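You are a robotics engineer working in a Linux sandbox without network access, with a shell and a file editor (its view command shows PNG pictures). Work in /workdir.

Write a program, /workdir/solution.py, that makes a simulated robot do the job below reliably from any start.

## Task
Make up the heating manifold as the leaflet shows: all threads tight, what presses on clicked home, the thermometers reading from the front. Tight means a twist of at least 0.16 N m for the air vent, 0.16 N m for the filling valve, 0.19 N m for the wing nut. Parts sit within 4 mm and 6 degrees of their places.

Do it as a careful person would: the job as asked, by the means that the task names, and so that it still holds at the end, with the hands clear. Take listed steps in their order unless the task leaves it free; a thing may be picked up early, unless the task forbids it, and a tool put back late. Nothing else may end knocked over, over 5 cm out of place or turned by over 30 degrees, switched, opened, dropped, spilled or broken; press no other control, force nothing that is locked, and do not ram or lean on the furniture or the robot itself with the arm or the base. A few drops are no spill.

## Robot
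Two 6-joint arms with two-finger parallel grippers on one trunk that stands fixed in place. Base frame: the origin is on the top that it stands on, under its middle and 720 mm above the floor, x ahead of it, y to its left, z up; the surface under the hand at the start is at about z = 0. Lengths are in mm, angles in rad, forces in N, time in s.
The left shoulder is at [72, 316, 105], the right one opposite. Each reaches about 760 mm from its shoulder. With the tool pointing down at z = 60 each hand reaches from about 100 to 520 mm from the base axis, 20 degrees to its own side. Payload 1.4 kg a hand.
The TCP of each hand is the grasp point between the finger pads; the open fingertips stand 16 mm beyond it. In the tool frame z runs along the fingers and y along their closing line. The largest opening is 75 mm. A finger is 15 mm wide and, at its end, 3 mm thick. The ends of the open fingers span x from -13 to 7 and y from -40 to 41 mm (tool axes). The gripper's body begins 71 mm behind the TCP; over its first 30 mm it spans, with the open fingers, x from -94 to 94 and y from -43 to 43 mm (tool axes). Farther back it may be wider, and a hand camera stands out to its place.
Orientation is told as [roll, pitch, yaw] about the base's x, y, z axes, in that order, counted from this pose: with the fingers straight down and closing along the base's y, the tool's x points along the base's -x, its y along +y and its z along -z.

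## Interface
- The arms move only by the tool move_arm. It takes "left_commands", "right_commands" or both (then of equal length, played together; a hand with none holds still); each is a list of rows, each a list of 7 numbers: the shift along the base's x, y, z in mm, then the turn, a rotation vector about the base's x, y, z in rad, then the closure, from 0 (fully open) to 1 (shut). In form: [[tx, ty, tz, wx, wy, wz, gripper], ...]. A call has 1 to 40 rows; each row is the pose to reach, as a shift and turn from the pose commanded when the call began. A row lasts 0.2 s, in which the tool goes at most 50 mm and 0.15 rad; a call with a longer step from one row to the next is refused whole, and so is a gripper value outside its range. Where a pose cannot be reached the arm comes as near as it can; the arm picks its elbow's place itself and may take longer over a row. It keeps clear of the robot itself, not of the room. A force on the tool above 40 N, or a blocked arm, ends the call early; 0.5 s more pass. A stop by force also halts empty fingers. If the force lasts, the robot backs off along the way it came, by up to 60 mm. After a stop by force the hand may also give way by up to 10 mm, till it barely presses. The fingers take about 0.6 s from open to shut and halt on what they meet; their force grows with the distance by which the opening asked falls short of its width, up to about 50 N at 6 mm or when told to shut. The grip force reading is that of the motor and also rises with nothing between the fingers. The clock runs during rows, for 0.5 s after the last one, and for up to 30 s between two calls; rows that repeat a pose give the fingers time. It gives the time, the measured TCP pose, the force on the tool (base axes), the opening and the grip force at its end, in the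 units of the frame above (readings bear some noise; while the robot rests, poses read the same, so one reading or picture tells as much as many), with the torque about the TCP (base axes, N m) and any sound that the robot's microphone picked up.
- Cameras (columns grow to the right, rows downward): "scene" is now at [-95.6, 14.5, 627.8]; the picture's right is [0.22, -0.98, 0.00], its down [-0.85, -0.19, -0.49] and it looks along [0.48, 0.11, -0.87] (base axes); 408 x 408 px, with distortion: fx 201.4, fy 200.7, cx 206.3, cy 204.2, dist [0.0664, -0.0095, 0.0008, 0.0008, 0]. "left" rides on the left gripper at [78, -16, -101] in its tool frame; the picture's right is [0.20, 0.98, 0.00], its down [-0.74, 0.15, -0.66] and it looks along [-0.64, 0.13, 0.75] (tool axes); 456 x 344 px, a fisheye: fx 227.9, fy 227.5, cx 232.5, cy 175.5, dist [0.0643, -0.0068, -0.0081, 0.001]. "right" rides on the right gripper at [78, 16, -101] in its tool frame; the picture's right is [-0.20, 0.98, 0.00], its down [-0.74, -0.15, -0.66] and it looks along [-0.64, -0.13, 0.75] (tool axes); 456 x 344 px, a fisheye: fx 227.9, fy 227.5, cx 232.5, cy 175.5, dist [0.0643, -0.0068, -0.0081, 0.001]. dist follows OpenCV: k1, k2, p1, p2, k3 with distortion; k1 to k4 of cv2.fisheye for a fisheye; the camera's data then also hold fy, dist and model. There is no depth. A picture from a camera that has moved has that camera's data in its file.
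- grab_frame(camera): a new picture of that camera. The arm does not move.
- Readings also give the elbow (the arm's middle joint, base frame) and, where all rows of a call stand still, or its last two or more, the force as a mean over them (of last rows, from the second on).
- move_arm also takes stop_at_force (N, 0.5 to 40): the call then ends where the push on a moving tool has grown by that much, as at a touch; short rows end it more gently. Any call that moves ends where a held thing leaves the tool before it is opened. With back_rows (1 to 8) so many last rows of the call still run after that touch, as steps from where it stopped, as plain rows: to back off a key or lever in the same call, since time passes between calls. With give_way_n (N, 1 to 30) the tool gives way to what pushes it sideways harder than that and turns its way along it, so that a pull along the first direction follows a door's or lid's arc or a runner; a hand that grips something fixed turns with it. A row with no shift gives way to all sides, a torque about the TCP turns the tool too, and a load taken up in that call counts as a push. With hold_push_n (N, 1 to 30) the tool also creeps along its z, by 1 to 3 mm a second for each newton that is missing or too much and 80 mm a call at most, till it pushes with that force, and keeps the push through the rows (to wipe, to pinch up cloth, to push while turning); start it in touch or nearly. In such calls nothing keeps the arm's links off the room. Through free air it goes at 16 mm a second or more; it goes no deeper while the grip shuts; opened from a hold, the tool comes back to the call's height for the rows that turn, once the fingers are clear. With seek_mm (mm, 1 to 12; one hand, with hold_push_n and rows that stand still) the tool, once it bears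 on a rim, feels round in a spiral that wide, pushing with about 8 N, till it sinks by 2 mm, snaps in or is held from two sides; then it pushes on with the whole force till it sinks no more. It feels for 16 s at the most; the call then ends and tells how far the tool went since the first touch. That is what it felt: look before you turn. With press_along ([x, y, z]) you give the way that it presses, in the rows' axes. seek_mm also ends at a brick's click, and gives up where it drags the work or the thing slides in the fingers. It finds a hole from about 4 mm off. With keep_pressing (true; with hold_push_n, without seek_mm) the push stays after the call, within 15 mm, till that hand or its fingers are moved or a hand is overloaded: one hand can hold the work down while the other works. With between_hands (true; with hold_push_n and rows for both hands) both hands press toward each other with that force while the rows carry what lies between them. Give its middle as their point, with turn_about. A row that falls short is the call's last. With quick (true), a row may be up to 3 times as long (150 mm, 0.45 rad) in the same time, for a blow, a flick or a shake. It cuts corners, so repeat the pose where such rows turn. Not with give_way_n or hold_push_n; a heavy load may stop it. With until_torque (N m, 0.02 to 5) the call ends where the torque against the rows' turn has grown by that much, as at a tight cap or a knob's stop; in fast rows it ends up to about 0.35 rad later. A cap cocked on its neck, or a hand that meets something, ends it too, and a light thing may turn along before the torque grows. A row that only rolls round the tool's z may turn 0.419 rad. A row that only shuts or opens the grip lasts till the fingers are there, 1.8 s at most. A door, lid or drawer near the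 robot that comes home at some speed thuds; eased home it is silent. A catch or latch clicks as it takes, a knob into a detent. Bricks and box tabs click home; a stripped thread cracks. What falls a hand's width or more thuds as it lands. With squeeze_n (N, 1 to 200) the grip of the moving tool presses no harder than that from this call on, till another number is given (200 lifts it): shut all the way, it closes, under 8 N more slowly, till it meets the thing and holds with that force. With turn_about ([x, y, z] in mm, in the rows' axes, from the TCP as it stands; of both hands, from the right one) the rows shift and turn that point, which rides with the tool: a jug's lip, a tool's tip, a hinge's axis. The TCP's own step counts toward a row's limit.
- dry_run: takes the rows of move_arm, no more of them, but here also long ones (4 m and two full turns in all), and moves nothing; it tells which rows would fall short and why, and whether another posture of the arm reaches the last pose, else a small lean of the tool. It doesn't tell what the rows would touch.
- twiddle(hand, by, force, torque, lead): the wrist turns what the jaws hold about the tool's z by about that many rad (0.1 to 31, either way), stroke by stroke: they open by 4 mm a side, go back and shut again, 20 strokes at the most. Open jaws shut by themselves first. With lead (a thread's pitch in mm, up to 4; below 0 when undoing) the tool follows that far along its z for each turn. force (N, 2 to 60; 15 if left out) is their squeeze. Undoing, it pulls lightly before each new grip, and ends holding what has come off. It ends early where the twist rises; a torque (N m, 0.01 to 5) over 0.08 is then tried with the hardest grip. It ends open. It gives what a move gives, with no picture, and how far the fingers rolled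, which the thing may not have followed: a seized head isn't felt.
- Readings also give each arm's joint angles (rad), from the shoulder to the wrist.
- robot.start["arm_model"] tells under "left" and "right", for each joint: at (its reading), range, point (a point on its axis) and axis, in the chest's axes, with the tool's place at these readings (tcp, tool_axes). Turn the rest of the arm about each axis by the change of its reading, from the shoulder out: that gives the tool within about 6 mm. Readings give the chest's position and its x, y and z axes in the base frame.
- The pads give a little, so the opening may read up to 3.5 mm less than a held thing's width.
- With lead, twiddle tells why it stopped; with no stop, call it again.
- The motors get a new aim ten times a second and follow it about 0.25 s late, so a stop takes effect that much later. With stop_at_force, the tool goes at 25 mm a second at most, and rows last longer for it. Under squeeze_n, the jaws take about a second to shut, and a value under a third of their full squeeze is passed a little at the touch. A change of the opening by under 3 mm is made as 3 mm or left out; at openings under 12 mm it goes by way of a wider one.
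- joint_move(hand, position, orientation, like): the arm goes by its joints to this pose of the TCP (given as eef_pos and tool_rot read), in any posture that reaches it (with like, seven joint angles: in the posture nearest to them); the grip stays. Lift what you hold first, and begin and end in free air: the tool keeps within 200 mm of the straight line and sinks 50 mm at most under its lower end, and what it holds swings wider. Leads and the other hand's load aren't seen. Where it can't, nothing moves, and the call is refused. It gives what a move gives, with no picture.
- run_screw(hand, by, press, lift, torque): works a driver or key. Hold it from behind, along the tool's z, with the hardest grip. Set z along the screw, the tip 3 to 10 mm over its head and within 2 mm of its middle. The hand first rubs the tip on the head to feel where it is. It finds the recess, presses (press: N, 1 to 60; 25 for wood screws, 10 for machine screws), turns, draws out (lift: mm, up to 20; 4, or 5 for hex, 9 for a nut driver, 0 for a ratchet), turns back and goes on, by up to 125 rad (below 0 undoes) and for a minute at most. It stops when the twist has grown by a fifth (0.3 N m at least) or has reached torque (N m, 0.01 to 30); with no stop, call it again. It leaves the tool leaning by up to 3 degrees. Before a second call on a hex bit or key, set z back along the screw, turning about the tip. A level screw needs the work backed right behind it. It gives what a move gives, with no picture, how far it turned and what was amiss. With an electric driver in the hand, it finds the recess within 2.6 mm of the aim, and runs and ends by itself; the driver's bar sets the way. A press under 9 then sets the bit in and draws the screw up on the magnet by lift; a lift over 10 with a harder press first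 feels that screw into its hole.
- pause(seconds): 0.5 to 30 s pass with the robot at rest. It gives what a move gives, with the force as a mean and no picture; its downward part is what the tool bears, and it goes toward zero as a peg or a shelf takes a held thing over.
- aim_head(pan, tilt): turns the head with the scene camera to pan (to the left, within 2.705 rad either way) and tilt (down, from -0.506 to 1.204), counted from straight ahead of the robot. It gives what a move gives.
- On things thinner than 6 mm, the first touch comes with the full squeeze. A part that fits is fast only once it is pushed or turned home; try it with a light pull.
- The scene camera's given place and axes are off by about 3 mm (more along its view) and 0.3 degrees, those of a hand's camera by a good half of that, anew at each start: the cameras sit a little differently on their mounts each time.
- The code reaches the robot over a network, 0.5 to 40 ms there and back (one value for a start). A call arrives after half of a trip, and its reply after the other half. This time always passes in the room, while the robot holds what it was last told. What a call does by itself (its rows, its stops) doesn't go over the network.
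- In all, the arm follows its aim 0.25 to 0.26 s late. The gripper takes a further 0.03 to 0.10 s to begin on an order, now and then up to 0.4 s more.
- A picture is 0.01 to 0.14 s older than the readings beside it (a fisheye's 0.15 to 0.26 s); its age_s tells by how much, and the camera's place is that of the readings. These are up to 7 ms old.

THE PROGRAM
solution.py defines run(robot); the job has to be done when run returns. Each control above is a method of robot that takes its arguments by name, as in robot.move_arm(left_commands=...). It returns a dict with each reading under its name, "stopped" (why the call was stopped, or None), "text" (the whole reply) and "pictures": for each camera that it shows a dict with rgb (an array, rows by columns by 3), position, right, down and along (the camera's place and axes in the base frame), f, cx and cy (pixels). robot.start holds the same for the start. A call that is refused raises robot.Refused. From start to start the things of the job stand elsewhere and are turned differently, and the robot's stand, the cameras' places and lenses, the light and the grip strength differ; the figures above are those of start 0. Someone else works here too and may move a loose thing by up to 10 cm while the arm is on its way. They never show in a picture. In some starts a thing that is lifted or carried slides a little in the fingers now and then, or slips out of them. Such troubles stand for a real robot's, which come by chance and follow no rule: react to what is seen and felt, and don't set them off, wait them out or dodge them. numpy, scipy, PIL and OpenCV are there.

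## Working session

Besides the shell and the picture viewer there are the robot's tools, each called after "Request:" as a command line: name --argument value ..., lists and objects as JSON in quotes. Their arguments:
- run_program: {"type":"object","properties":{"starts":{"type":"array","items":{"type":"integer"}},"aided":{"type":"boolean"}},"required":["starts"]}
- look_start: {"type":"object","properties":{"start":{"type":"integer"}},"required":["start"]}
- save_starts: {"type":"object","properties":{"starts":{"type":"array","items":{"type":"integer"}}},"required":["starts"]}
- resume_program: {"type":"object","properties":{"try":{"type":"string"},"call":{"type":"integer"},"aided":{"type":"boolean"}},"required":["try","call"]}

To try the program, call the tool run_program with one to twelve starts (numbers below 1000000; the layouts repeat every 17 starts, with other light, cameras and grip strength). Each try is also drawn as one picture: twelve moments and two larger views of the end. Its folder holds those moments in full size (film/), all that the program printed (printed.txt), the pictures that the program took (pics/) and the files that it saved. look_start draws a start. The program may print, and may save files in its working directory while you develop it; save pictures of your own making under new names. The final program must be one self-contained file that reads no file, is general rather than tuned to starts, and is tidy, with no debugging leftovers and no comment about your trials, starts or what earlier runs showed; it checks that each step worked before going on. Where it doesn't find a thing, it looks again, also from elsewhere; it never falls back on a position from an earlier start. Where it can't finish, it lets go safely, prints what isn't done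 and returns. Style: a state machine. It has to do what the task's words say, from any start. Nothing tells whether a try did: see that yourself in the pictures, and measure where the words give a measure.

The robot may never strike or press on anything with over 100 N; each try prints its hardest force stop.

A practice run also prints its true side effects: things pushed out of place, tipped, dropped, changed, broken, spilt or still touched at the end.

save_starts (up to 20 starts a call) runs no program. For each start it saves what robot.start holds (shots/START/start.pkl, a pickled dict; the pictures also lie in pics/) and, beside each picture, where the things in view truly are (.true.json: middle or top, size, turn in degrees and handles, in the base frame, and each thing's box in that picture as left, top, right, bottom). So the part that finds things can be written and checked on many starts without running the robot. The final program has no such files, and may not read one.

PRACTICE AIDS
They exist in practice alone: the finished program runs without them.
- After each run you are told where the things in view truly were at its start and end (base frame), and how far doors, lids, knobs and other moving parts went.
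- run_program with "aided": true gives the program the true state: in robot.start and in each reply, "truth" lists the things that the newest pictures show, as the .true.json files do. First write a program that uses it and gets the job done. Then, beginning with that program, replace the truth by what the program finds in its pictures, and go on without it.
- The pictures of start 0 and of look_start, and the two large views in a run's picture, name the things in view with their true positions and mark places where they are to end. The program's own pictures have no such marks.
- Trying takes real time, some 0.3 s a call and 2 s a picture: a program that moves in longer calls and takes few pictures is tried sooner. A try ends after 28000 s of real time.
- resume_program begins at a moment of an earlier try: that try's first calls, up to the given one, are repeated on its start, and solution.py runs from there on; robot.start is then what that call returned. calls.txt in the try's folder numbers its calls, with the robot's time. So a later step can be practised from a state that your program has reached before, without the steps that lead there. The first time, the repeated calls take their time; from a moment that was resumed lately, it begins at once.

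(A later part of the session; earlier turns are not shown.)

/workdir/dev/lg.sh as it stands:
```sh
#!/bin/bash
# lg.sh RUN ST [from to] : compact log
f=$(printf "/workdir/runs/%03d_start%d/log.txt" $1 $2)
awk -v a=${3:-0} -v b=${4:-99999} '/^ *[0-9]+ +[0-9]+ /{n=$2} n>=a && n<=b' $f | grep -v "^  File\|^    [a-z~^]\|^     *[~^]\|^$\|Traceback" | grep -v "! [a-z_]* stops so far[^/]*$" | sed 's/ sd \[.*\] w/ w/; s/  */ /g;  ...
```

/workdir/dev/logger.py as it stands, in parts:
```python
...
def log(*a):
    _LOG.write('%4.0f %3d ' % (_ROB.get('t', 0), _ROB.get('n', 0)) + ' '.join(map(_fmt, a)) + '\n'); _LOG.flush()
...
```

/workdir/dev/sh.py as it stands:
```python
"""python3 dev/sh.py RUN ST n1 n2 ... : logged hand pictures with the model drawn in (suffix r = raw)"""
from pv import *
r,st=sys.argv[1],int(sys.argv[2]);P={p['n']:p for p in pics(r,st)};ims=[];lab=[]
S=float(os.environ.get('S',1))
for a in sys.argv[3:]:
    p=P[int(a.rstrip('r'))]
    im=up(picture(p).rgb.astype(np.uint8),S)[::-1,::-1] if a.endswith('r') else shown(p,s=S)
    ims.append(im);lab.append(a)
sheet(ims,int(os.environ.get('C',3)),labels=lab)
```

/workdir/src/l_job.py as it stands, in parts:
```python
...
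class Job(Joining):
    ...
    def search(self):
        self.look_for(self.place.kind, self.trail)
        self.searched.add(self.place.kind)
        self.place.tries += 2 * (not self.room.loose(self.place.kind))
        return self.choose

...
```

```bash
cd /workdir/dev; for s in 23 28; do echo "== $s"; W=210 ./lg.sh 18 $s | grep -v "STATE\|checkpoint" | awk '/DONE blue thermometer/{f=1} f' | grep -v "remeasure \(flow\|actu\|red\|blue\)" | awk '/PLAN air vent/{exit} {print}' | head -60; done
```

```text
== 23
4617 2583 DONE blue thermometer
4617 2583 PLAN filling valve [264 442 15] merit 0.51 left cost 5.96 final False tilt .654
4628 2588 remeasure filling valve q .557 first .557 hidden False n 56 moved [1.8 -1.6 -0.4|.001 -.000 .004]
4631 2590 remeasure filling valve q .568 first .568 hidden False n 68.6 moved [1.6 -1.5 1.3|.004 -.001 .004]
4637 2593 grip filling valve above -.918 off [0.2 1.7 -1.0|.027 -.009 .012] width 29.1 of 30 loose False
4640 2595 hold filling valve sup .678 first .545 n 51.4 moved [-1.8 -0.7 4.7|.007 -.111 -.002] w 29.1
4648 2599 hold filling valve sup 0.59 first 0.59 n 42.5 moved [-0.0 -0.1 -0.7|.002 .003 -.002] w 29.1
4658 2603 set down filling valve miss [0.2 -1.4 -0.0|.002 .003 .001] above 4.06 F 5.64 lean 0
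4663 2606 remeasure filling valve q .822 first .822 hidden False n 86.6 moved [-2.3 2.3 0.8|.003 -.012 -.383]
4663 2606 PLAN filling valve [203 127 21.9] merit .822 right cost .092 final True tilt .013
4678 2613 remeasure filling valve q .805 first .805 hidden False n 58.9 moved [-2.9 1.8 -1.5|.003 .005 -.057]
4682 2615 remeasure filling valve q .815 first .815 hidden False n 79.3 moved [-1.1 0.1 0.2|.006 .011 -.055]
4692 2620 grip filling valve above 1.43 off [0.7 0.4 1.4|-.027 .004 -.009] width 29.1 of 30 loose False
4694 2622 hold filling valve sup .945 first .945 n 55.2 moved [-1.3 0.0 -0.3|-.010 -.016 -.000] w 29.1
4700 2626 hold filling valve sup 0.95 first 0.95 n 51.5 moved [-.068 .022 .088 -.005 -.002 0] w 29.1
4700 2626 manifold sup .721 n 699 off [1.4 3.1 0.7|.001 -.009 -.010]
4700 2626 base sup .757 n 54.8 off [-0.3 0.4 -0.0|.000 .001 -.000]
4700 2626 SEEN [3.8 -3.1 28.6|.046 -.083 .006] view 2.01
4704 2628 hold filling valve sup .964 first .964 n 52 moved [0.3 0.2 -0.1|-.005 .008 -.000] w 29.1
4704 2628 manifold sup .667 n 656 off [0.5 3.5 1.1|.002 -.010 -.007]
4704 2628 base sup .674 n 50.2 off [-0.2 0.7 0.0|-.000 .000 .000]
4704 2628 SEEN [2.0 -3.6 15.5|.017 -.041 -.009] view 2.06
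4717 2632 steered [-.068 .153 0 -.001 .018 -.018] from [-1.4 4.0 0.0|-.007 .019 .009]
4717 2633 hold filling valve sup .913 first .913 n 47.5 moved [-.052 .064 -.009 -.002 -.003 -0] w 29.1
4717 2633 manifold sup .698 n 706 off [1.0 3.2 1.3|.002 -.012 -.009]
4717 2633 base sup 0.7 n 57.7 off [-0.0 0.7 0.0|-.000 -.001 -.001]
4717 2633 SEEN [1.5 0.9 15.7|.018 -.035 .023] view 2.08
4728 2635 steered [-.084 -.024 0 -.003 .012 -.023] from [-0.9 -0.5 0.0|-.007 .012 -.022]
4733 2637 lowered [-0.3 0.2 5.8|-.010 .009 .023] F 8.03
4733 2638 hold filling valve sup .975 first .975 n 52.5 moved [-.171 -.001 -.144 .001 -.008 -0] w 29.1
4733 2638 manifold sup .678 n 680 off [1.1 2.9 -0.3|-.000 -.011 -.009]
4733 2638 base sup .723 n 62.4 off [0.1 0.7 0.0|-.000 .001 -.002]
4733 2638 SEEN [0.3 0.7 7.4|.002 .012 .025] view 2.14
4741 2639 scrub 0 at [-.859 0.14 -.088] short 0 drag 1.2 F 5.88
4742 2640 scrub 1 at [-1.75 -2.05 .004] short -.506 drag 1.2 F 3.8
4744 2641 scrub 2 at [-.828 1.35 -.189] short 3.06 drag 1.11 F 4.9
4746 2642 scrub 3 at [-3.29 -.099 -.411] short .894 drag 1.63 F 4.7
4748 2643 scrub 4 at [.644 -.858 .301] short 1.41 drag 1.79 F 5.5
4749 2644 scrub 5 at [-1.31 1.55 -.073] short 2.42 drag 2.03 F 6.7
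4751 2645 scrub 6 at [.996 -3.03 .312] short -1.22 drag 2.44 F 4.7
4753 2646 scrub 7 at [-.407 .913 -.217] short 2.82 drag 2.23 F 6.3
4755 2647 scrub 8 at [-2.38 -2.91 -.325] short -.099 drag 2.71 F 5.3
4757 2648 scrub 9 at [6.34 .944 .238] short -2.34 drag 2.69 F 4.8
4759 2649 scrub 10 at [1.95 .344 -.349] short 4.21 drag 2.29 F 6.2
4765 2652 lowered [5.4 2.2 7.2|-.009 .009 .033] F 8.67
4765 2653 hold filling valve sup .941 first .941 n 47.1 moved [0.2 0.0 -0.0|.000 .007 -.000] w 29.1
4765 2653 manifold sup 0.69 n 690 off [1.4 3.1 0.0|.002 -.010 -.009]
4765 2653 base sup 0.63 n 59.4 off [0.0 0.7 0.0|-.000 .000 -.000]
4765 2653 SEEN [6.0 2.3 7.3|-.012 .002 .031] view 2.15
4774 2656 hold filling valve sup .941 first .941 n 49 moved [-.036 -.079 -.085 .001 -.002 -.001] w 29.1
4774 2656 manifold sup .718 n 729 off [2.2 2.7 1.1|.002 -.011 -.011]
4774 2656 base sup .662 n 65.6 off [-0.0 0.4 0.0|-.000 -.002 .001]
4774 2656 SEEN [7.5 3.0 18.8|.006 -.029 .031] view 2.1
4783 2658 steered [0.1 -0.2 0.0|.007 -.002 .114] from [-6.7 -2.5 0.0|.009 -.004 -.031]
4783 2659 hold filling valve sup .876 first .876 n 44 moved [-.163 -.079 -.011 .002 -.006 -0] w 29.1
4783 2659 manifold sup .689 n 617 off [1.2 3.5 0.2|.002 -.011 -.007]
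4783 2659 base sup .935 n 57.4 off [-0.1 0.8 -0.0|-.000 .002 -.001]
4783 2659 SEEN [1.9 0.2 18.8|.019 -.028 -.116] view 1.96
4793 2661 steered [0.0 0.3 0.0|.003 -.003 .118] from [-1.1 0.3 0.0|-.001 -.003 .117]
4798 2663 lowered [-0.2 -0.6 6.8|-.011 .011 -.119] F 8.84
== 28
3560 1958 DONE blue thermometer
3560 1958 PLAN filling valve [278 303 13.7] merit .718 left cost 7.69 final False tilt .788
3570 1962 remeasure filling valve q .674 first .674 hidden False n 54.9 moved [0.5 2.1 3.7|-.000 .000 -.017]
3573 1964 remeasure filling valve q .775 first .775 hidden False n 49.3 moved [0.3 -1.0 1.3|-.001 .001 -.001]
3580 1967 grip filling valve above -.134 off [-1.2 -0.9 0.9|.020 .014 -.005] width 29 of 30 loose False
3583 1969 hold filling valve sup .818 first .818 n 29.2 moved [-0.1 0.3 -0.4|.001 .023 .000] w 29
3588 1973 hold filling valve sup 1 first 1 n 35.9 moved [0.4 0.0 -0.6|.000 -.000 .000] w 29
3594 1975 set down filling valve miss [2.8 -1.3 0.0|-.009 -.001 .005] above 0.86 F 1.34 lean 0
3598 1978 remeasure filling valve q .946 first .946 hidden False n 47.8 moved [1.1 0.4 -0.8|-.000 -.000 .015]
3598 1978 PLAN filling valve [227 152 20.3] merit .946 right cost .151 final True tilt 0
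3613 1985 remeasure filling valve q .748 first .748 hidden False n 55.7 moved [1.5 0.6 -3.5|-.000 .003 .091]
3617 1987 remeasure filling valve q .764 first .764 hidden False n 69.4 moved [-4.2 0.4 -1.1|.001 .001 .099]
3626 1990 grip filling valve above .456 off [-0.9 -0.8 0.5|-.008 .005 .018] width 28.4 of 30 loose False
3628 1992 hold filling valve sup .835 first .835 n 46.3 moved [1.2 -0.4 0.3|-.000 -.008 .000] w 28.4
3635 1996 hold filling valve sup .855 first .855 n 39.3 moved [0.2 -0.3 -0.1|.001 .003 -.000] w 28.4
3635 1996 manifold sup .837 n 586 off [0.4 -0.9 1.3|.008 -.003 -.003]
3635 1996 base sup .881 n 95.2 off [-0.2 -0.1 0.1|-.000 -.002 .002]
3635 1996 SEEN [4.0 3.4 32.2|.006 -.115 .010] view 1.5
3639 1998 hold filling valve sup .846 first .846 n 36.2 moved [.003 -.021 -.087 -0 .001 -0] w 28.4
3639 1998 manifold sup .805 n 549 off [0.5 -0.8 1.8|.010 -.005 -.003]
3639 1998 base sup .898 n 94.8 off [-0.3 -0.0 -0.0|-.000 -.004 .003]
3639 1998 SEEN [1.2 2.3 18.4|-.001 -.061 -.030] view 1.52
3646 2001 steered [-0.1 -0.4 0.0|.010 .028 .052] from [-0.1 -2.2 0.0|.006 .026 .030]
3651 2003 lowered [-0.5 0.8 6.0|-.014 -.008 -.050] F 8.27
3651 2004 hold filling valve sup .804 first .804 n 38.8 moved [-.022 .089 -.005 .001 .001 -0] w 28.4
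3651 2004 manifold sup .809 n 495 off [0.2 -0.4 1.4|.010 -.002 .000]
3651 2004 base sup 0.9 n 82.8 off [-0.4 0.1 0.0|-.000 -.002 .003]
3651 2004 SEEN [-1.3 1.1 6.5|-.012 -.014 -.051] view 1.56
3674 2018 stroke 3.9 of 3.9 lag/M 9/0 13/1 9/2 11/7 10/1 9/5 8/4 9/3 7/9 6/4 6/1 4/2 -6/1 -13/1 w 28.3 
3675 2020 hold filling valve sup .829 first .829 n 40.2 moved [0.2 0.1 0.0|-.000 .004 .000] w 28.3
3675 2020 manifold sup .954 n 392 off [0.8 -1.0 1.5|.013 -.003 -.002]
3675 2020 base sup .852 n 91.2 off [0.3 0.1 -0.2|.001 .001 -.004]
3675 2020 SEEN [10.3 -9.7 7.0|-.043 -.020 2.327] view -2.3
3675 2020 turned 3.9 above 7 tight False
3694 2027 regrip back 3.93 tilt 0.13 [0.2 0.6 1.0|-.005 .029 .002] w 0
3694 2027 TROUBLE the fingers did not close on the filling valve as they should
3699 2031 manifold sup .788 n 673 off [0.8 0.5 1.3|.008 -.004 -.002]
3699 2031 base sup .923 n 93.2 off [-0.3 -0.2 -0.1|-.000 -.005 .002]
3699 2031 seated filling valve sup .103 n 6.08 off [1.8 1.0 17.1|-.004 .024 2.323]
3699 2031 NO PLAN filling valve []
```

```bash
cd /workdir/dev; grep -n "^VALVE\|^VENT" -A5 ../src/c_parts.py | cut -c1-200; sed -n '/^def bar_solids/,/^def /p' ../src/c_parts.py; for r in "17 0" "17 1" "17 2" "17 3" "17 7" "18 13" "18 15" "18 23" "18 28"; do echo "== $r"; W=120 ./lg.sh $r | awk '/PLAN filling|PLAN air/{f=1; print $4,$5,$6} f&&/lowered|turned|DONE|TROUBLE/' | awk '/lowered/{printf "L%s ", $4" "$5" "$6; next} /turned/{printf "T%s/%s ", $4,$6; next} {print}' | sed 's/|[^ ]* / /g' | cut -c1-420 | head -24; done
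```

```text
73:VALVE = [barrel(13.7, 0, 21.4, BRASS, sides=6), barrel(14.9, 23.6, 42.2, BLUE)]
74:VENT = ([barrel(13, 0, 12.4, BRASS, sides=6)] + turned(BRASS, (13.3, 12.4), (16.5, 15.6), (16.5, 47.1), (14.8, 48.8))
75-        + [barrel(4.7, 48.8, 57, DARK)])
76-LEAFLET = Shape(moved([box(0, 303, -211, 211, -3, 0, WHITE)], spin(EY, -pi / 3)), 6)
77-
78-
79-def grasp(point, azimuth, tilt, depth, roll=0.0):
def bar_solids(colour, spigot):
    solids = [prism(chamfered(18, 18, 5) + (0, 21), 1, -133, 133, STEEL)]
    for s in (-1, 1):
        solids += [prism(chamfered(21, 21, 4.8) + (0, 21), 1, 133 * s, 181.7 * s, colour),
                   barrel(5.1, BLOCK_TOP, 51.7, BRASS, y=END_Y * s)]
    for y in CIRCUITS:
        solids += [barrel(spigot, BAR_TOP, 47.3, BRASS, y=y)]
        solids += moved([barrel(12.3, 18, 26, BRASS, sides=6), barrel(10.2, 26, 37.4, BRASS)],
                        shift(0, y, 21) @ spin(EY, -pi / 2))
    return solids + moved([barrel(14, 181.7, 200, BRASS, sides=6)], shift(z=21) @ spin(EX, -pi / 2))


def unit_solids():
== 17 0
== 17 1
== 17 2
filling valve [433
filling valve [243
L[-1.9 0.9 1.6  897 550 TROUBLE the filling valve sits on the rim
L[-0.2 0.5 6.6 L[-2.3 0.1 9.0 L[-0.1 -0.5 8.7 L[7.7 -0.6 9.1 L[-0.4 -0.9 8.6 L[5.4 -3.0 8.4 L[0.5 -0.6 7.3 L[-3.8 1.3 4.6 T1/5.05 T4.7/-.165 T8.6/.393 T12.2/-.656 T15.9/-1.57 T19.6/-1.97 T20.2/-.912 1307 796 DONE filling valve
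air vent [553
air vent [313
air vent [203
L[-1.5 -0.7 1.0 T4/1.76 T7.9/-.468 T11.8/0.41 T15.5/-1.02 T19.1/-1.94 1598 983 DONE air vent
== 17 3
== 17 7
== 18 13
filling valve [431
filling valve [204
L[0.8 0.9 0.7 T4.1/-.971 T7.9/-1.29 T11.6/-1.78 T15.3/-2.5 T19/-3.43 T19.3/-2.44 3473 1882 DONE filling valve
air vent [523
air vent [482
air vent [205
L[0.6 -0.5 5.3 T1.7/.726 T5.4/1.52 T9.1/.645 T12.8/-.507 T16.7/-1.14 T19.5/-1.73 3822 2074 DONE air vent
== 18 15
filling valve [478
4163 2299 TROUBLE the left arm was stopped (stopped in row 7 (left hand): the held thing left the tool; the commanded po
PLAN filling valve
air vent [565
air vent [257
L[-0.7 0.7 4.2 T1.2/3.46 4453 2469 TROUBLE the fingers did not close on the air vent as they should
PLAN air vent
filling valve [478
4626 2589 TROUBLE the left arm was stopped (stopped in row 6 (left hand): the held thing left the tool; the commanded po
PLAN filling valve
PLAN air vent
filling valve [472
filling valve [254
L[0.2 -1.3 7.2 L[-4.0 -0.9 8.3 L[-0.5 0.4 7.1 L[5.8 -1.9 8.4 L[-0.3 -0.3 8.1 L[5.8 -4.7 8.0 L[-0.1 0.1 5.8 T3.5/.121 T7.3/-.863 T11/-1.51 T14.6/-2.76 T18.3/-3.3 T19.5/-5.05 5363 2963 DONE filling valve
PLAN air vent
air vent [566
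5524 3075 TROUBLE the air vent is not where it was
PLAN air vent
air vent [570
5695 3192 TROUBLE the fingers did not close on the air vent as they should
PLAN air vent
air vent [709
5853 3303 TROUBLE the air vent is not where it was
== 18 23
filling valve [264
filling valve [203
L[-0.3 0.2 5.8 L[5.4 2.2 7.2 L[-0.2 -0.6 6.8 L[14.0 7.7 -1.9 L[-0.4 -0.6 7.4 L[3.5 -2.5 7.8 L[-0.0 1.5 7.3 L[14.5 9.4 -1.3 L[-1.8 1.3 7.1 T3.5/6.39 5070 2771 TROUBLE the fingers did not close on the filling valve as they should
PLAN filling valve
air vent [549
air vent [206
L[-1.6 0.3 1.4 T3.9/1.7 T7.8/.703 T11.5/.082 T15.4/-1.32 T19/-1.44 5392 2949 DONE air vent
PLAN filling valve
PLAN filling valve
PLAN filling valve
PLAN filling valve
PLAN filling valve
PLAN filling valve
PLAN filling valve
PLAN filling valve
PLAN filling valve
PLAN filling valve
PLAN filling valve
== 18 28
filling valve [278
filling valve [227
L[-0.5 0.8 6.0 T3.9/7 3694 2027 TROUBLE the fingers did not close on the filling valve as they should
PLAN filling valve
air vent [124
3716 2046 TROUBLE the left arm has no clear way
air vent [124
air vent [151
L[0.3 0.4 0.9 T3.9/1.72 T7.5/1.51 T11.2/.992 T14.9/-.568 T18.6/-.508 T19.3/-2.82 4019 2212 DONE air vent
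PLAN filling valve
PLAN filling valve
PLAN filling valve
PLAN filling valve
PLAN filling valve
PLAN filling valve
PLAN filling valve
PLAN filling valve
PLAN filling valve
PLAN filling valve
PLAN filling valve
```

```bash
cd /workdir/dev; S=1.3 C=3 timeout 100 python3 sh.py 18 28 1998 2004 2020 1998r 2004r 2020r
```

```text
(no output)
```

View /workdir/v/a.png

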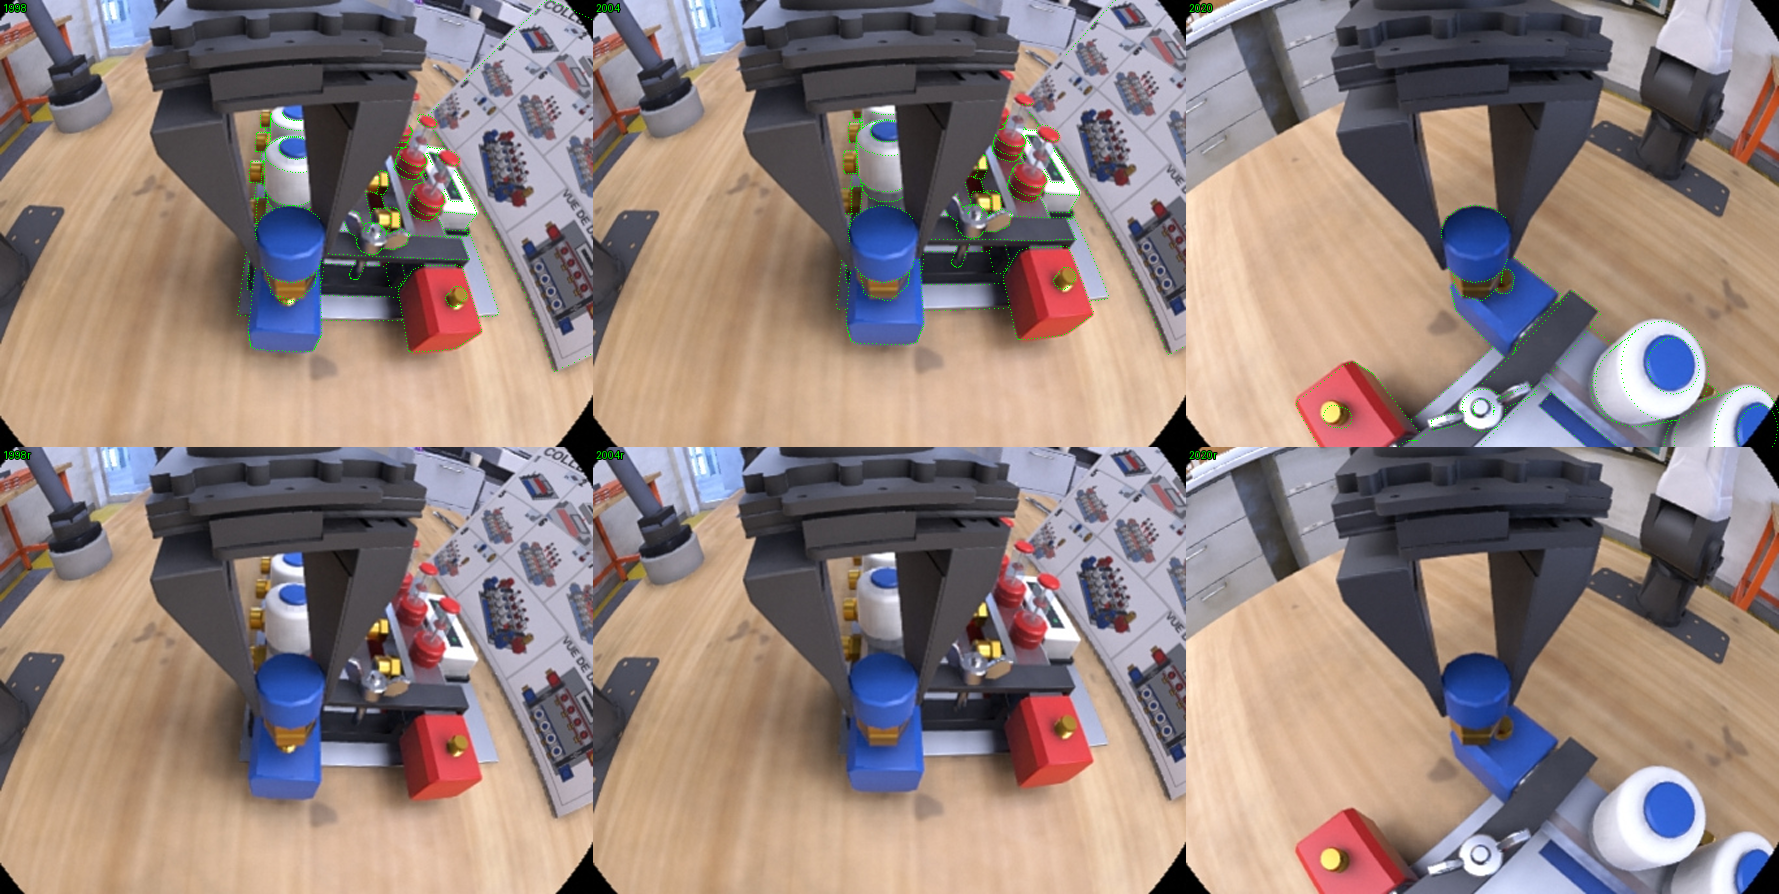

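```bash
cd /workdir; grep -l "seek_mm" dev/*.py bak/*/* runs/*/solution.py 2>/dev/null | head; cd dev; W=190 ./lg.sh 18 15 2440 2480 | grep -v "STATE\|manifold sup\|base sup"
```

```text
bak/src_3/f_arm.py
runs/014_start0/solution.py
runs/014_start2/solution.py
runs/014_start4/solution.py
runs/014_start6/solution.py
4374 2440 grip air vent above 1.43 off [0.7 0.6 1.4|.001 -.009 -.013] width 31.5 of 33 loose False
4378 2442 hold air vent sup .566 first .566 n 59.2 moved [0.6 -0.2 -1.3|-.007 .004 .000] w 31.5
4386 2446 hold air vent sup .693 first .693 n 51.3 moved [0.4 0.1 0.4|-.002 .017 .000] w 31.5
4386 2446 SEEN [5.7 -2.8 28.7|-.019 -.081 .005] view 1.53
4396 2448 hold air vent sup .713 first .591 n 55.3 moved [-6.5 -0.1 2.3|-.007 -.075 .001] w 31.5
4396 2448 SEEN [0.2 5.7 13.9|.072 -.024 -.073] view 1.49
4409 2450 steered [-0.1 0.4 -0.0|-.009 .010 .068] from [0.3 -5.7 -0.0|-.070 .010 .074]
4409 2451 hold air vent sup .673 first .673 n 53.1 moved [-0.5 -0.0 0.1|-.001 -.009 -.000] w 31.5
4409 2451 SEEN [1.2 1.8 16.0|.019 -.029 -.061] view 1.48
4418 2453 steered [-0.1 -0.3 -0.0|-.014 .011 .073] from [-0.5 -1.7 -0.0|-.016 .009 .061]
4423 2455 lowered [-0.7 0.7 4.2|.014 .001 -.074] F 3.53
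4423 2456 hold air vent sup 0.74 first 0.74 n 73.1 moved [-0.5 0.1 0.2|-.000 -.004 -.000] w 31.5
4423 2456 SEEN [-0.1 2.1 5.1|.027 .002 -.071] view 1.51
4436 2461 stroke 1.2 of 1.2 lag/M 3/1 13/-1 11/5 13/2 6/4 w 31.5 
4437 2463 hold air vent sup .631 first .631 n 62.9 moved [0.8 -0.2 0.7|-.002 .009 .000] w 31.5
4437 2463 SEEN [-2.0 5.4 3.5|-.000 -.006 -1.264] view 0.33
4437 2463 turned 1.2 above 3.46 tight False
4447 2465 ! move_arm heard: thud, thud
4453 2469 regrip back 1.31 tilt 0.13 [0.5 2.5 1.7|-.000 .013 .007] w 0
4453 2469 TROUBLE the fingers did not close on the air vent as they should
4458 2473 seated air vent sup .124 n 11.3 off [-4.4 1.3 13.5|.015 -.011 -1.270]
4458 2473 NO PLAN air vent []
```

```bash
cd /workdir; cd dev; S=1.3 C=3 timeout 100 python3 sh.py 18 15 2446 2448 2456 2463 2463r 2473
```

```text
(no output)
```

View /workdir/v/a.png

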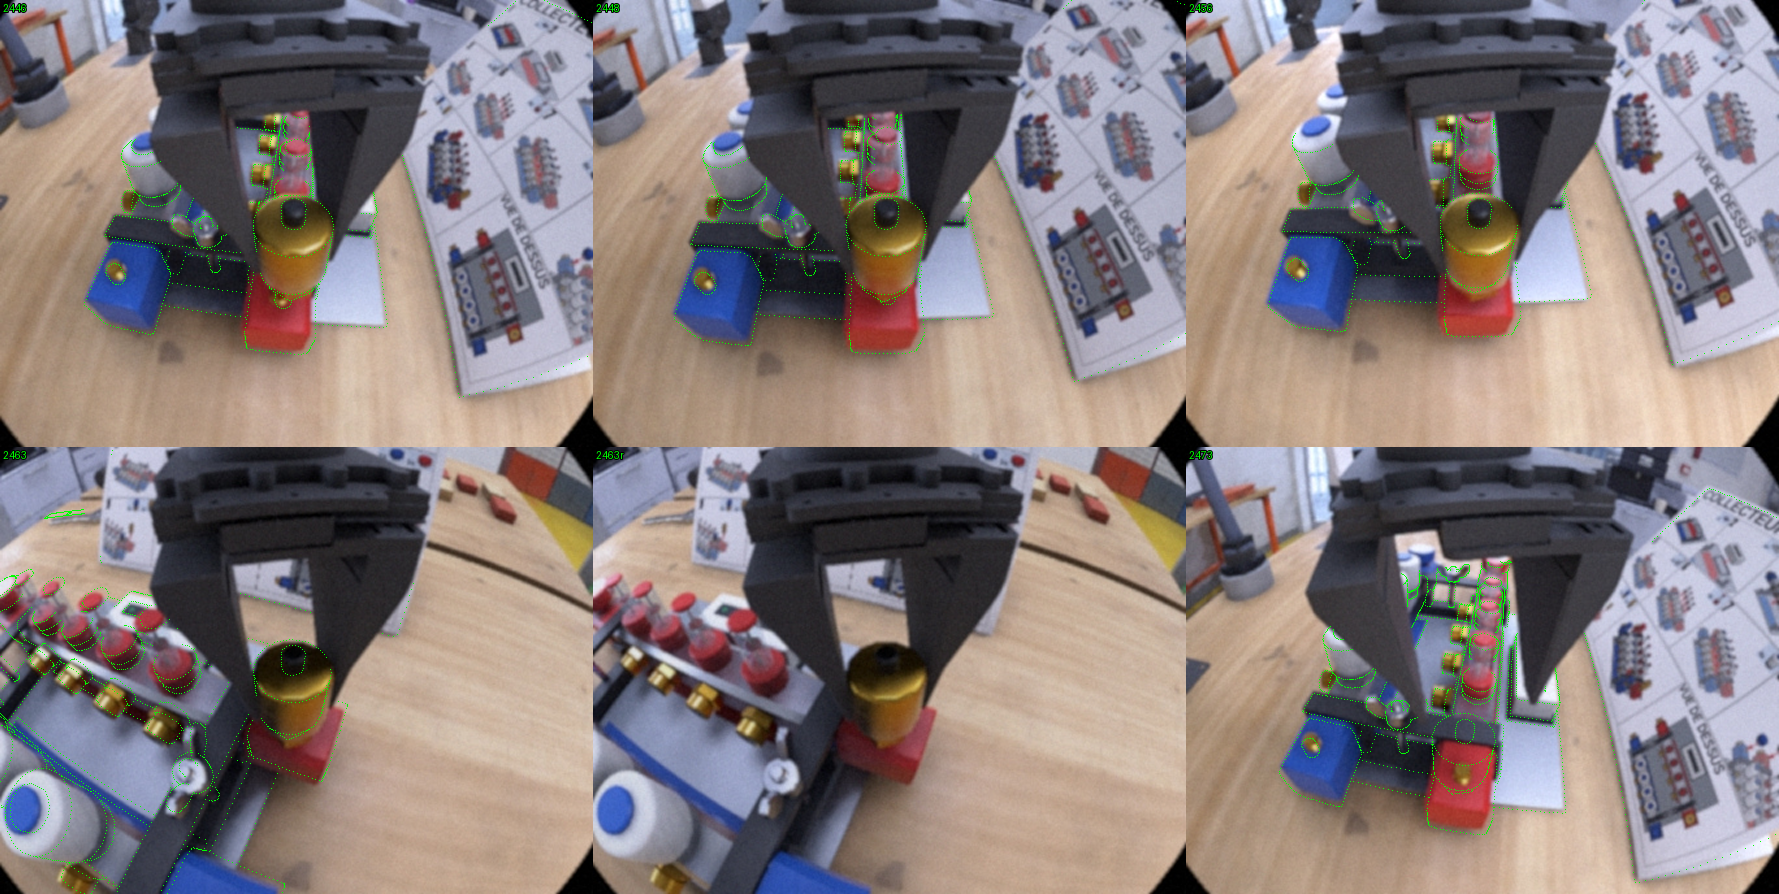

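```bash
cd /workdir; grep -n "seek_mm" -B12 -A10 bak/src_3/f_arm.py | cut -c1-170 | head -60; for s in 0 2 4 6; do grep -i "seek\|felt\|feel" runs/014_start$s/log.txt | cut -c1-330 | head -7; done
```

```text
253-    def lower(self, height, point, within=1.5):
254-        """Lowers a point of the tool to this height with the shoulder alone; gives how far above it stays."""
255-        for attempt in range(3):
256-            above = apply(self.tool(), point)[2] - height
257-            if above < within or attempt == 2:
258-                return above
259-            self.jog(np.eye(6)[1] * above / -self.sink(self.q, point), 0.005 * attempt)
260-            log('     lower', above, '->', apply(self.tool(), point)[2] - height)
261-
262-    def feel(self, force, radius):
263-        """Lets the robot feel round for the hole under the load, and push it in with this force."""
264-        self.note(self.robot.move_arm(**{self.hand + '_commands': [[0.0] * 6 + [1 - self.opening / OPEN]] * 2},
265:                                      hold_push_n=force, seek_mm=radius, press_along=[0, 0, -1]))
266-        self.aim, self.adrift = self.aim_for(self.q, 0), True
267-        return self.reply['text']
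268-
269-    def grip(self, opening, **options):
270-        return self.send([self.aim_for(self.q, 0)], opening, rest=3, **options)
271-
272-    def look(self):
273-        """A picture from the hand's camera, with the camera's true pose and the hand's own shape."""
274-        picture = Picture(self.robot.grab_frame(camera=self.hand)['pictures'][self.hand])
275-        self.q = backward(self.hand, picture.pose @ inverse(self.told_mount))
 487 290    SEEK 20.4 [1.6 3.8 2.8|-0.034 -0.018 0.004] F [0.44 2.18 7.86] M [-0.05 0.03 0.01] w 29
 586 335    SEEK 19.5 [-0.3 -0.1 6.6|-0.010 -0.030 0.004] F [-1.23 0.03 8.7] M [-0.01 -0.06 -0.02] w 27
 604 337    SEEK 17.2 [-0.6 -1.5 7.7|-0.029 -0.028 0.003] F [-0.93 0 8.76] M [-0.06 -0.08 0] w 27
 671 372    SEEK 18.2 [1.3 -1.1 2.7|-0.021 -0.004 -0.004] F [-0.94 0.32 8.45] M [-0.04 0.02 0.02] w 38.4
 448 278    SEEK 18.7 [-1.0 -3.5 6.9|-0.065 -0.023 0.087] F [-0.04 1.06 8.67] M [-0.05 0.1 0.01] w 26
 466 280    SEEK 18.6 [1.4 0.5 8.5|-0.078 -0.056 0.099] F [0.48 1.2 8.8] M [-0.08 0.01 0.02] w 26
 534 317    SEEK 17.2 [1.8 3.2 20.5|0.001 -0.064 0.001] F [-0.9 1.1 8.86] M [-0.06 0.02 0] w 38.9
 551 319    SEEK 17.3 [-6.5 1.1 21.2|-0.006 -0.055 0.006] F [-0.51 0.78 8.85] M [-0.04 -0.02 0] w 38.9
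 479 257    SEEK 17.5 [-0.9 -0.8 6.7|0.019 -0.018 0.013] F [-0.34 -1.03 8.14] M [-0.07 0.03 0.01] w 28.1
 748 400    SEEK 8.7 [-0.9 -4.4 -0.9|-0.058 -0.012 0.166] F [-0.95 1.6 7.8] M [0.07 0.06 0.08] w 26
 930 501    SEEK 17.9 [0.1 4.7 9.9|0.154 -0.034 -0.412] F [-1.39 -2.16 8.28] M [-0.08 0.05 0] w 31.5
 358 205    SEEK 20.8 [-1.5 7.7 19.4|0.104 -0.011 0.009] F [-1.02 -0.46 3.47] M [-0.15 0.08 -0.04] w 35.6
 373 207    SEEK 15.1 [-3.2 2.4 13.4|0.069 -0.027 0.024] F [-0.35 1.31 3.13] M [-0.04 -0.01 -0.05] w 35.6
 446 239    SEEK 19 [0.5 -2.1 27.7|0.015 -0.011 -0.011] F [0.09 -0.07 8.9] M [0.04 -0.03 -0.04] w 19.1
 465 241    SEEK 19.2 [-1.1 -0.3 26.8|-0.001 -0.024 -0.010] F [0.54 0.33 8.5] M [0.03 -0.06 0.02] w 19.1
 734 383    SEEK 19.9 [12.7 -4.7 7.9|-0.024 0.014 0.044] F [-0.79 1.11 8.96] M [0.03 0.2 -0.03] w 25.9
 754 385    SEEK 19.5 [13.1 -2.1 7.9|-0.048 -0.016 0.048] F [-0.22 1.52 8.94] M [0.05 0.13 0.02] w 25.9
 823 421    SEEK 18.4 [4.5 -1.0 16.7|-0.017 -0.030 -0.003] F [-0.82 0.74 8.75] M [-0.07 0 0.02] w 38.9
```

```bash
cd /workdir/dev; cat > land.py <<'E'
"""landings: offsets along (u) and across (v) the view before and after each lowering"""
import re,sys,numpy as np,glob
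num=r'-?\d*\.?\d+(?:e-?\d+)?'
def rows(f):
    kind=None;out=[];L=open(f).read().split('\n');scr=False;n=0
    for i,l in enumerate(L):
        m=re.match(r' *\d+ +\d+ PLAN (.*?) \[',l)
        if m: kind=re.sub(r'(left|right) | \d','',m.group(1));n=0
        if 'scrub 0' in l: scr=True
        if ' lowered ' in l:
            v=[float(x) for x in re.findall(num,l[l.index('['):])]
            nx=next((x for x in L[i+1:i+8] if 'SEEN' in x),None)
            if nx is None: continue
            s=[float(x) for x in re.findall(num,nx[nx.index('['):])];a=s[-1];R=np.array([[np.cos(a),np.sin(a)],[-np.sin(a),np.cos(a)]])
            out.append((kind,n,scr,R@v[:2],v[2],v[-1],R@s[:2],s[2],np.hypot(*s[3:5]),int(l.split()[1])));scr=False;n+=1
    return out
if __name__=='__main__':
    K={}
    for r in sys.argv[2:]:
        for f in sorted(glob.glob('/workdir/runs/%03d_start*/log.txt'%int(r))):
            for x in rows(f): K.setdefault(x[0],[]).append((f.split('/')[3].replace('_start','/'),)+x)
    for k,v in K.items():
        if not re.search(sys.argv[1],k): continue
        print(k)
        last=None
        for w,_,n,scr,p,z,F,s,zs,t,c in v:
            if n==0: print('\n  ' if last else '  ',w,end=' ');last=1
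            print(('s%.0f'%zs if scr else '(%.1f %.1f %.1f)'%(*s,zs)),end=' ')
        print()
E
python3 land.py . 17 18 | cut -c1-260
```

```text
control unit
   017/0 (0.4 -0.4 7.7) s3 
   017/3 (-0.1 -0.3 3.4) 
   018/13 (6.4 1.5 8.3) (-0.9 -0.0 5.4) s3 
   018/15 (0.7 0.5 6.9) s3 
   018/23 (1.3 1.6 9.7) s4 
   018/28 (0.4 0.7 3.1) 
red bar
   017/0 (-0.1 -0.9 3.6) 
   017/1 (3.0 0.5 17.7) s3 
   017/2 (0.4 1.3 1.8) 
   017/3 (1.0 -0.9 2.4) 
   018/13 (1.1 1.5 16.2) s3 
   018/15 (0.5 0.6 1.3) 
   018/23 (0.4 0.3 14.8) s1 
   018/28 (2.3 -0.1 2.7) 
blue bar
   017/0 (-0.7 0.6 2.6) 
   017/1 (1.7 -0.5 13.3) s4 
   017/2 (-0.5 -0.2 3.5) 
   017/3 (0.9 1.5 14.6) s2 
   017/7 (-0.7 0.8 0.8) 
   018/13 (-0.9 0.6 2.5) 
   018/15 (0.1 0.8 2.2) 
   018/23 (-1.1 1.2 2.5) 
   018/28 (-0.2 0.8 3.5) 
clamp
   017/0 (7.8 1.4 -4.7) (-1.4 -1.0 3.1) 
   017/0 (-1.2 -0.7 1.0) 
   017/3 (-1.2 -0.2 0.9) 
   017/3 (2.5 -1.1 24.4) s25 (0.3 0.9 0.7) 
   018/13 (-0.7 -0.3 1.2) 
   018/13 (0.3 -0.3 23.8) s3 
   018/15 (0.4 0.2 24.0) s4 
   018/15 (0.0 -0.2 23.9) s2 
   018/15 (0.9 0.3 24.7) s0 
   018/23 (0.5 -0.4 23.1) s-0 (0.5 0.1 23.3) s23 (0.5 -1.4 23.3) s0 (0.7 1.0 23.5) s1 (0.2 0.8 24.1) s1 (1.7 0.1 24.3) s4 (1.0 0.9 26.0) s25 (1.3 1.0 26.0) s25 (0.6 -0.8 25.9) s25 (1.5 1.7 25.8) s25 (0.3 -0.7 26.0) s25 (1.3 0.6 25.8) s25 
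   018/23 (-0.9 -1.6 1.7) 
   018/23 (0.3 -2.9 1.3) 
   018/28 (-0.3 0.3 1.6) 
   018/28 (-0.4 -0.4 0.7) 
wing nut
   017/0 (-0.3 -0.3 8.6) 
   017/3 (-1.8 -1.1 18.8) s19 (0.1 -0.9 9.0) 
   017/3 (-1.4 1.4 18.8) s19 (-0.3 0.1 9.0) 
   018/13 (-1.1 0.5 8.0) 
   018/15 (0.9 -1.3 18.6) s8 
   018/15 (0.0 -1.2 19.4) s19 (-0.2 -0.5 18.8) s18 (-1.6 -0.6 18.0) s18 (0.7 -2.1 18.0) s17 (1.0 -0.1 17.7) s17 (-1.7 -1.8 16.7) s-1 (-0.0 -0.7 16.8) s16 (-0.0 -1.3 16.7) s16 (-0.8 -0.5 16.4) s16 (1.3 -2.6 16.5) s-1 (-0.2 1.1 5.4) 
   018/23 (-1.4 -0.1 6.8) 
   018/23 (-1.4 0.2 18.5) s19 (-0.5 -1.2 20.1) s20 (-0.4 2.9 20.7) s11 
   018/28 (-0.8 0.1 16.7) s17 (1.2 -0.8 6.6) 
   018/28 (-0.3 -0.6 8.1) 
flow meter
   017/1 (0.2 1.2 8.8) s1 
   017/1 (-1.1 1.0 8.2) s9 (2.8 0.2 1.1) 
   017/1 (1.7 -0.1 6.1) s-1 
   017/1 (2.0 0.1 0.2) 
   018/13 (-0.9 0.2 8.8) s1 
   018/13 (-1.1 2.1 7.9) s-2 
   018/13 (0.7 -0.4 7.7) s7 (2.6 0.1 0.3) 
   018/13 (0.2 -0.2 0.8) 
   018/15 (1.3 -0.1 -0.3) 
   018/15 (-0.3 -1.0 6.1) s-2 
   018/15 (-0.3 -0.8 1.1) 
   018/15 (0.5 -0.6 0.6) 
   018/23 (-0.4 0.3 1.9) 
   018/23 (1.4 0.6 1.3) 
   018/23 (0.2 0.1 0.2) 
   018/23 (0.4 -0.4 1.0) 
   018/28 (0.9 0.1 1.1) 
   018/28 (0.7 0.3 7.3) s-1 
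   018/28 (-0.4 0.0 0.6) 
   018/28 (-0.2 -0.1 0.9) 
actuator
   017/1 (0.3 -0.1 2.6) 
   017/1 (0.3 0.1 1.3) 
   017/1 (0.1 -0.1 1.7) 
   017/1 (-0.2 -0.1 1.9) 
   018/13 (0.1 0.1 2.3) 
   018/13 (-0.4 0.2 1.5) 
   018/13 (0.2 0.2 1.9) 
   018/13 (-0.5 -0.1 2.2) 
   018/15 (0.2 0.2 2.4) 
   018/15 (1.1 -1.4 11.0) s3 
   018/15 (-0.7 -0.0 3.5) 
   018/15 (-0.0 -0.3 1.2) 
   018/23 (-0.6 -0.2 2.5) 
   018/23 (-0.9 -2.5 10.1) s10 (-0.3 -0.0 1.9) 
   018/23 (-0.3 -0.2 1.8) 
   018/23 (-0.1 0.4 1.9) 
   018/28 (1.7 -0.8 9.8) s2 
   018/28 (-0.3 0.1 2.3) 
   018/28 (1.9 0.6 9.6) s2 
   018/28 (-0.5 0.3 2.3) 
red thermometer
   017/2 (-0.3 -0.1 8.0) 
   018/13 (1.1 0.0 7.9) 
   018/15 (-0.6 -0.1 7.7) 
   018/23 (0.1 0.3 8.3) s7 
   018/28 (0.8 -0.2 7.0) 
blue thermometer
   017/2 (0.6 0.2 6.2) 
   018/13 (0.2 0.0 7.4) 
   018/15 (-0.9 0.5 7.5) 
   018/23 (-0.6 0.2 7.6) 
   018/28 (-2.1 0.4 8.8) s9 (-1.8 0.9 8.8) s9 (0.5 0.2 6.8) 
filling valve
   017/2 (2.1 0.2 1.4) (2.6 0.2 9.1) s9 (-3.1 0.6 9.0) s8 (-0.7 -1.9 7.7) s8 (2.4 -2.1 8.5) s5 
   018/13 (2.0 -0.3 1.3) 
   018/15 (0.3 -0.3 8.3) s8 (-0.4 -0.1 8.8) s9 (-0.8 -0.2 8.3) s8 (0.7 -0.4 5.6) 
   018/23 (0.4 -0.6 7.4) s7 (0.1 -0.4 7.3) s-2 (-1.6 -0.3 7.7) s8 (0.7 -1.3 7.9) s-1 (-0.0 0.6 7.0) 
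   018/28 (1.1 1.3 6.5) 
air vent
   017/2 (1.7 0.2 1.4) 
   018/13 (-0.7 0.3 6.1) 
   018/15 (2.1 0.2 5.1) 
   018/23 (0.7 0.3 2.2) 
   018/28 (1.6 0.0 1.8) 
```

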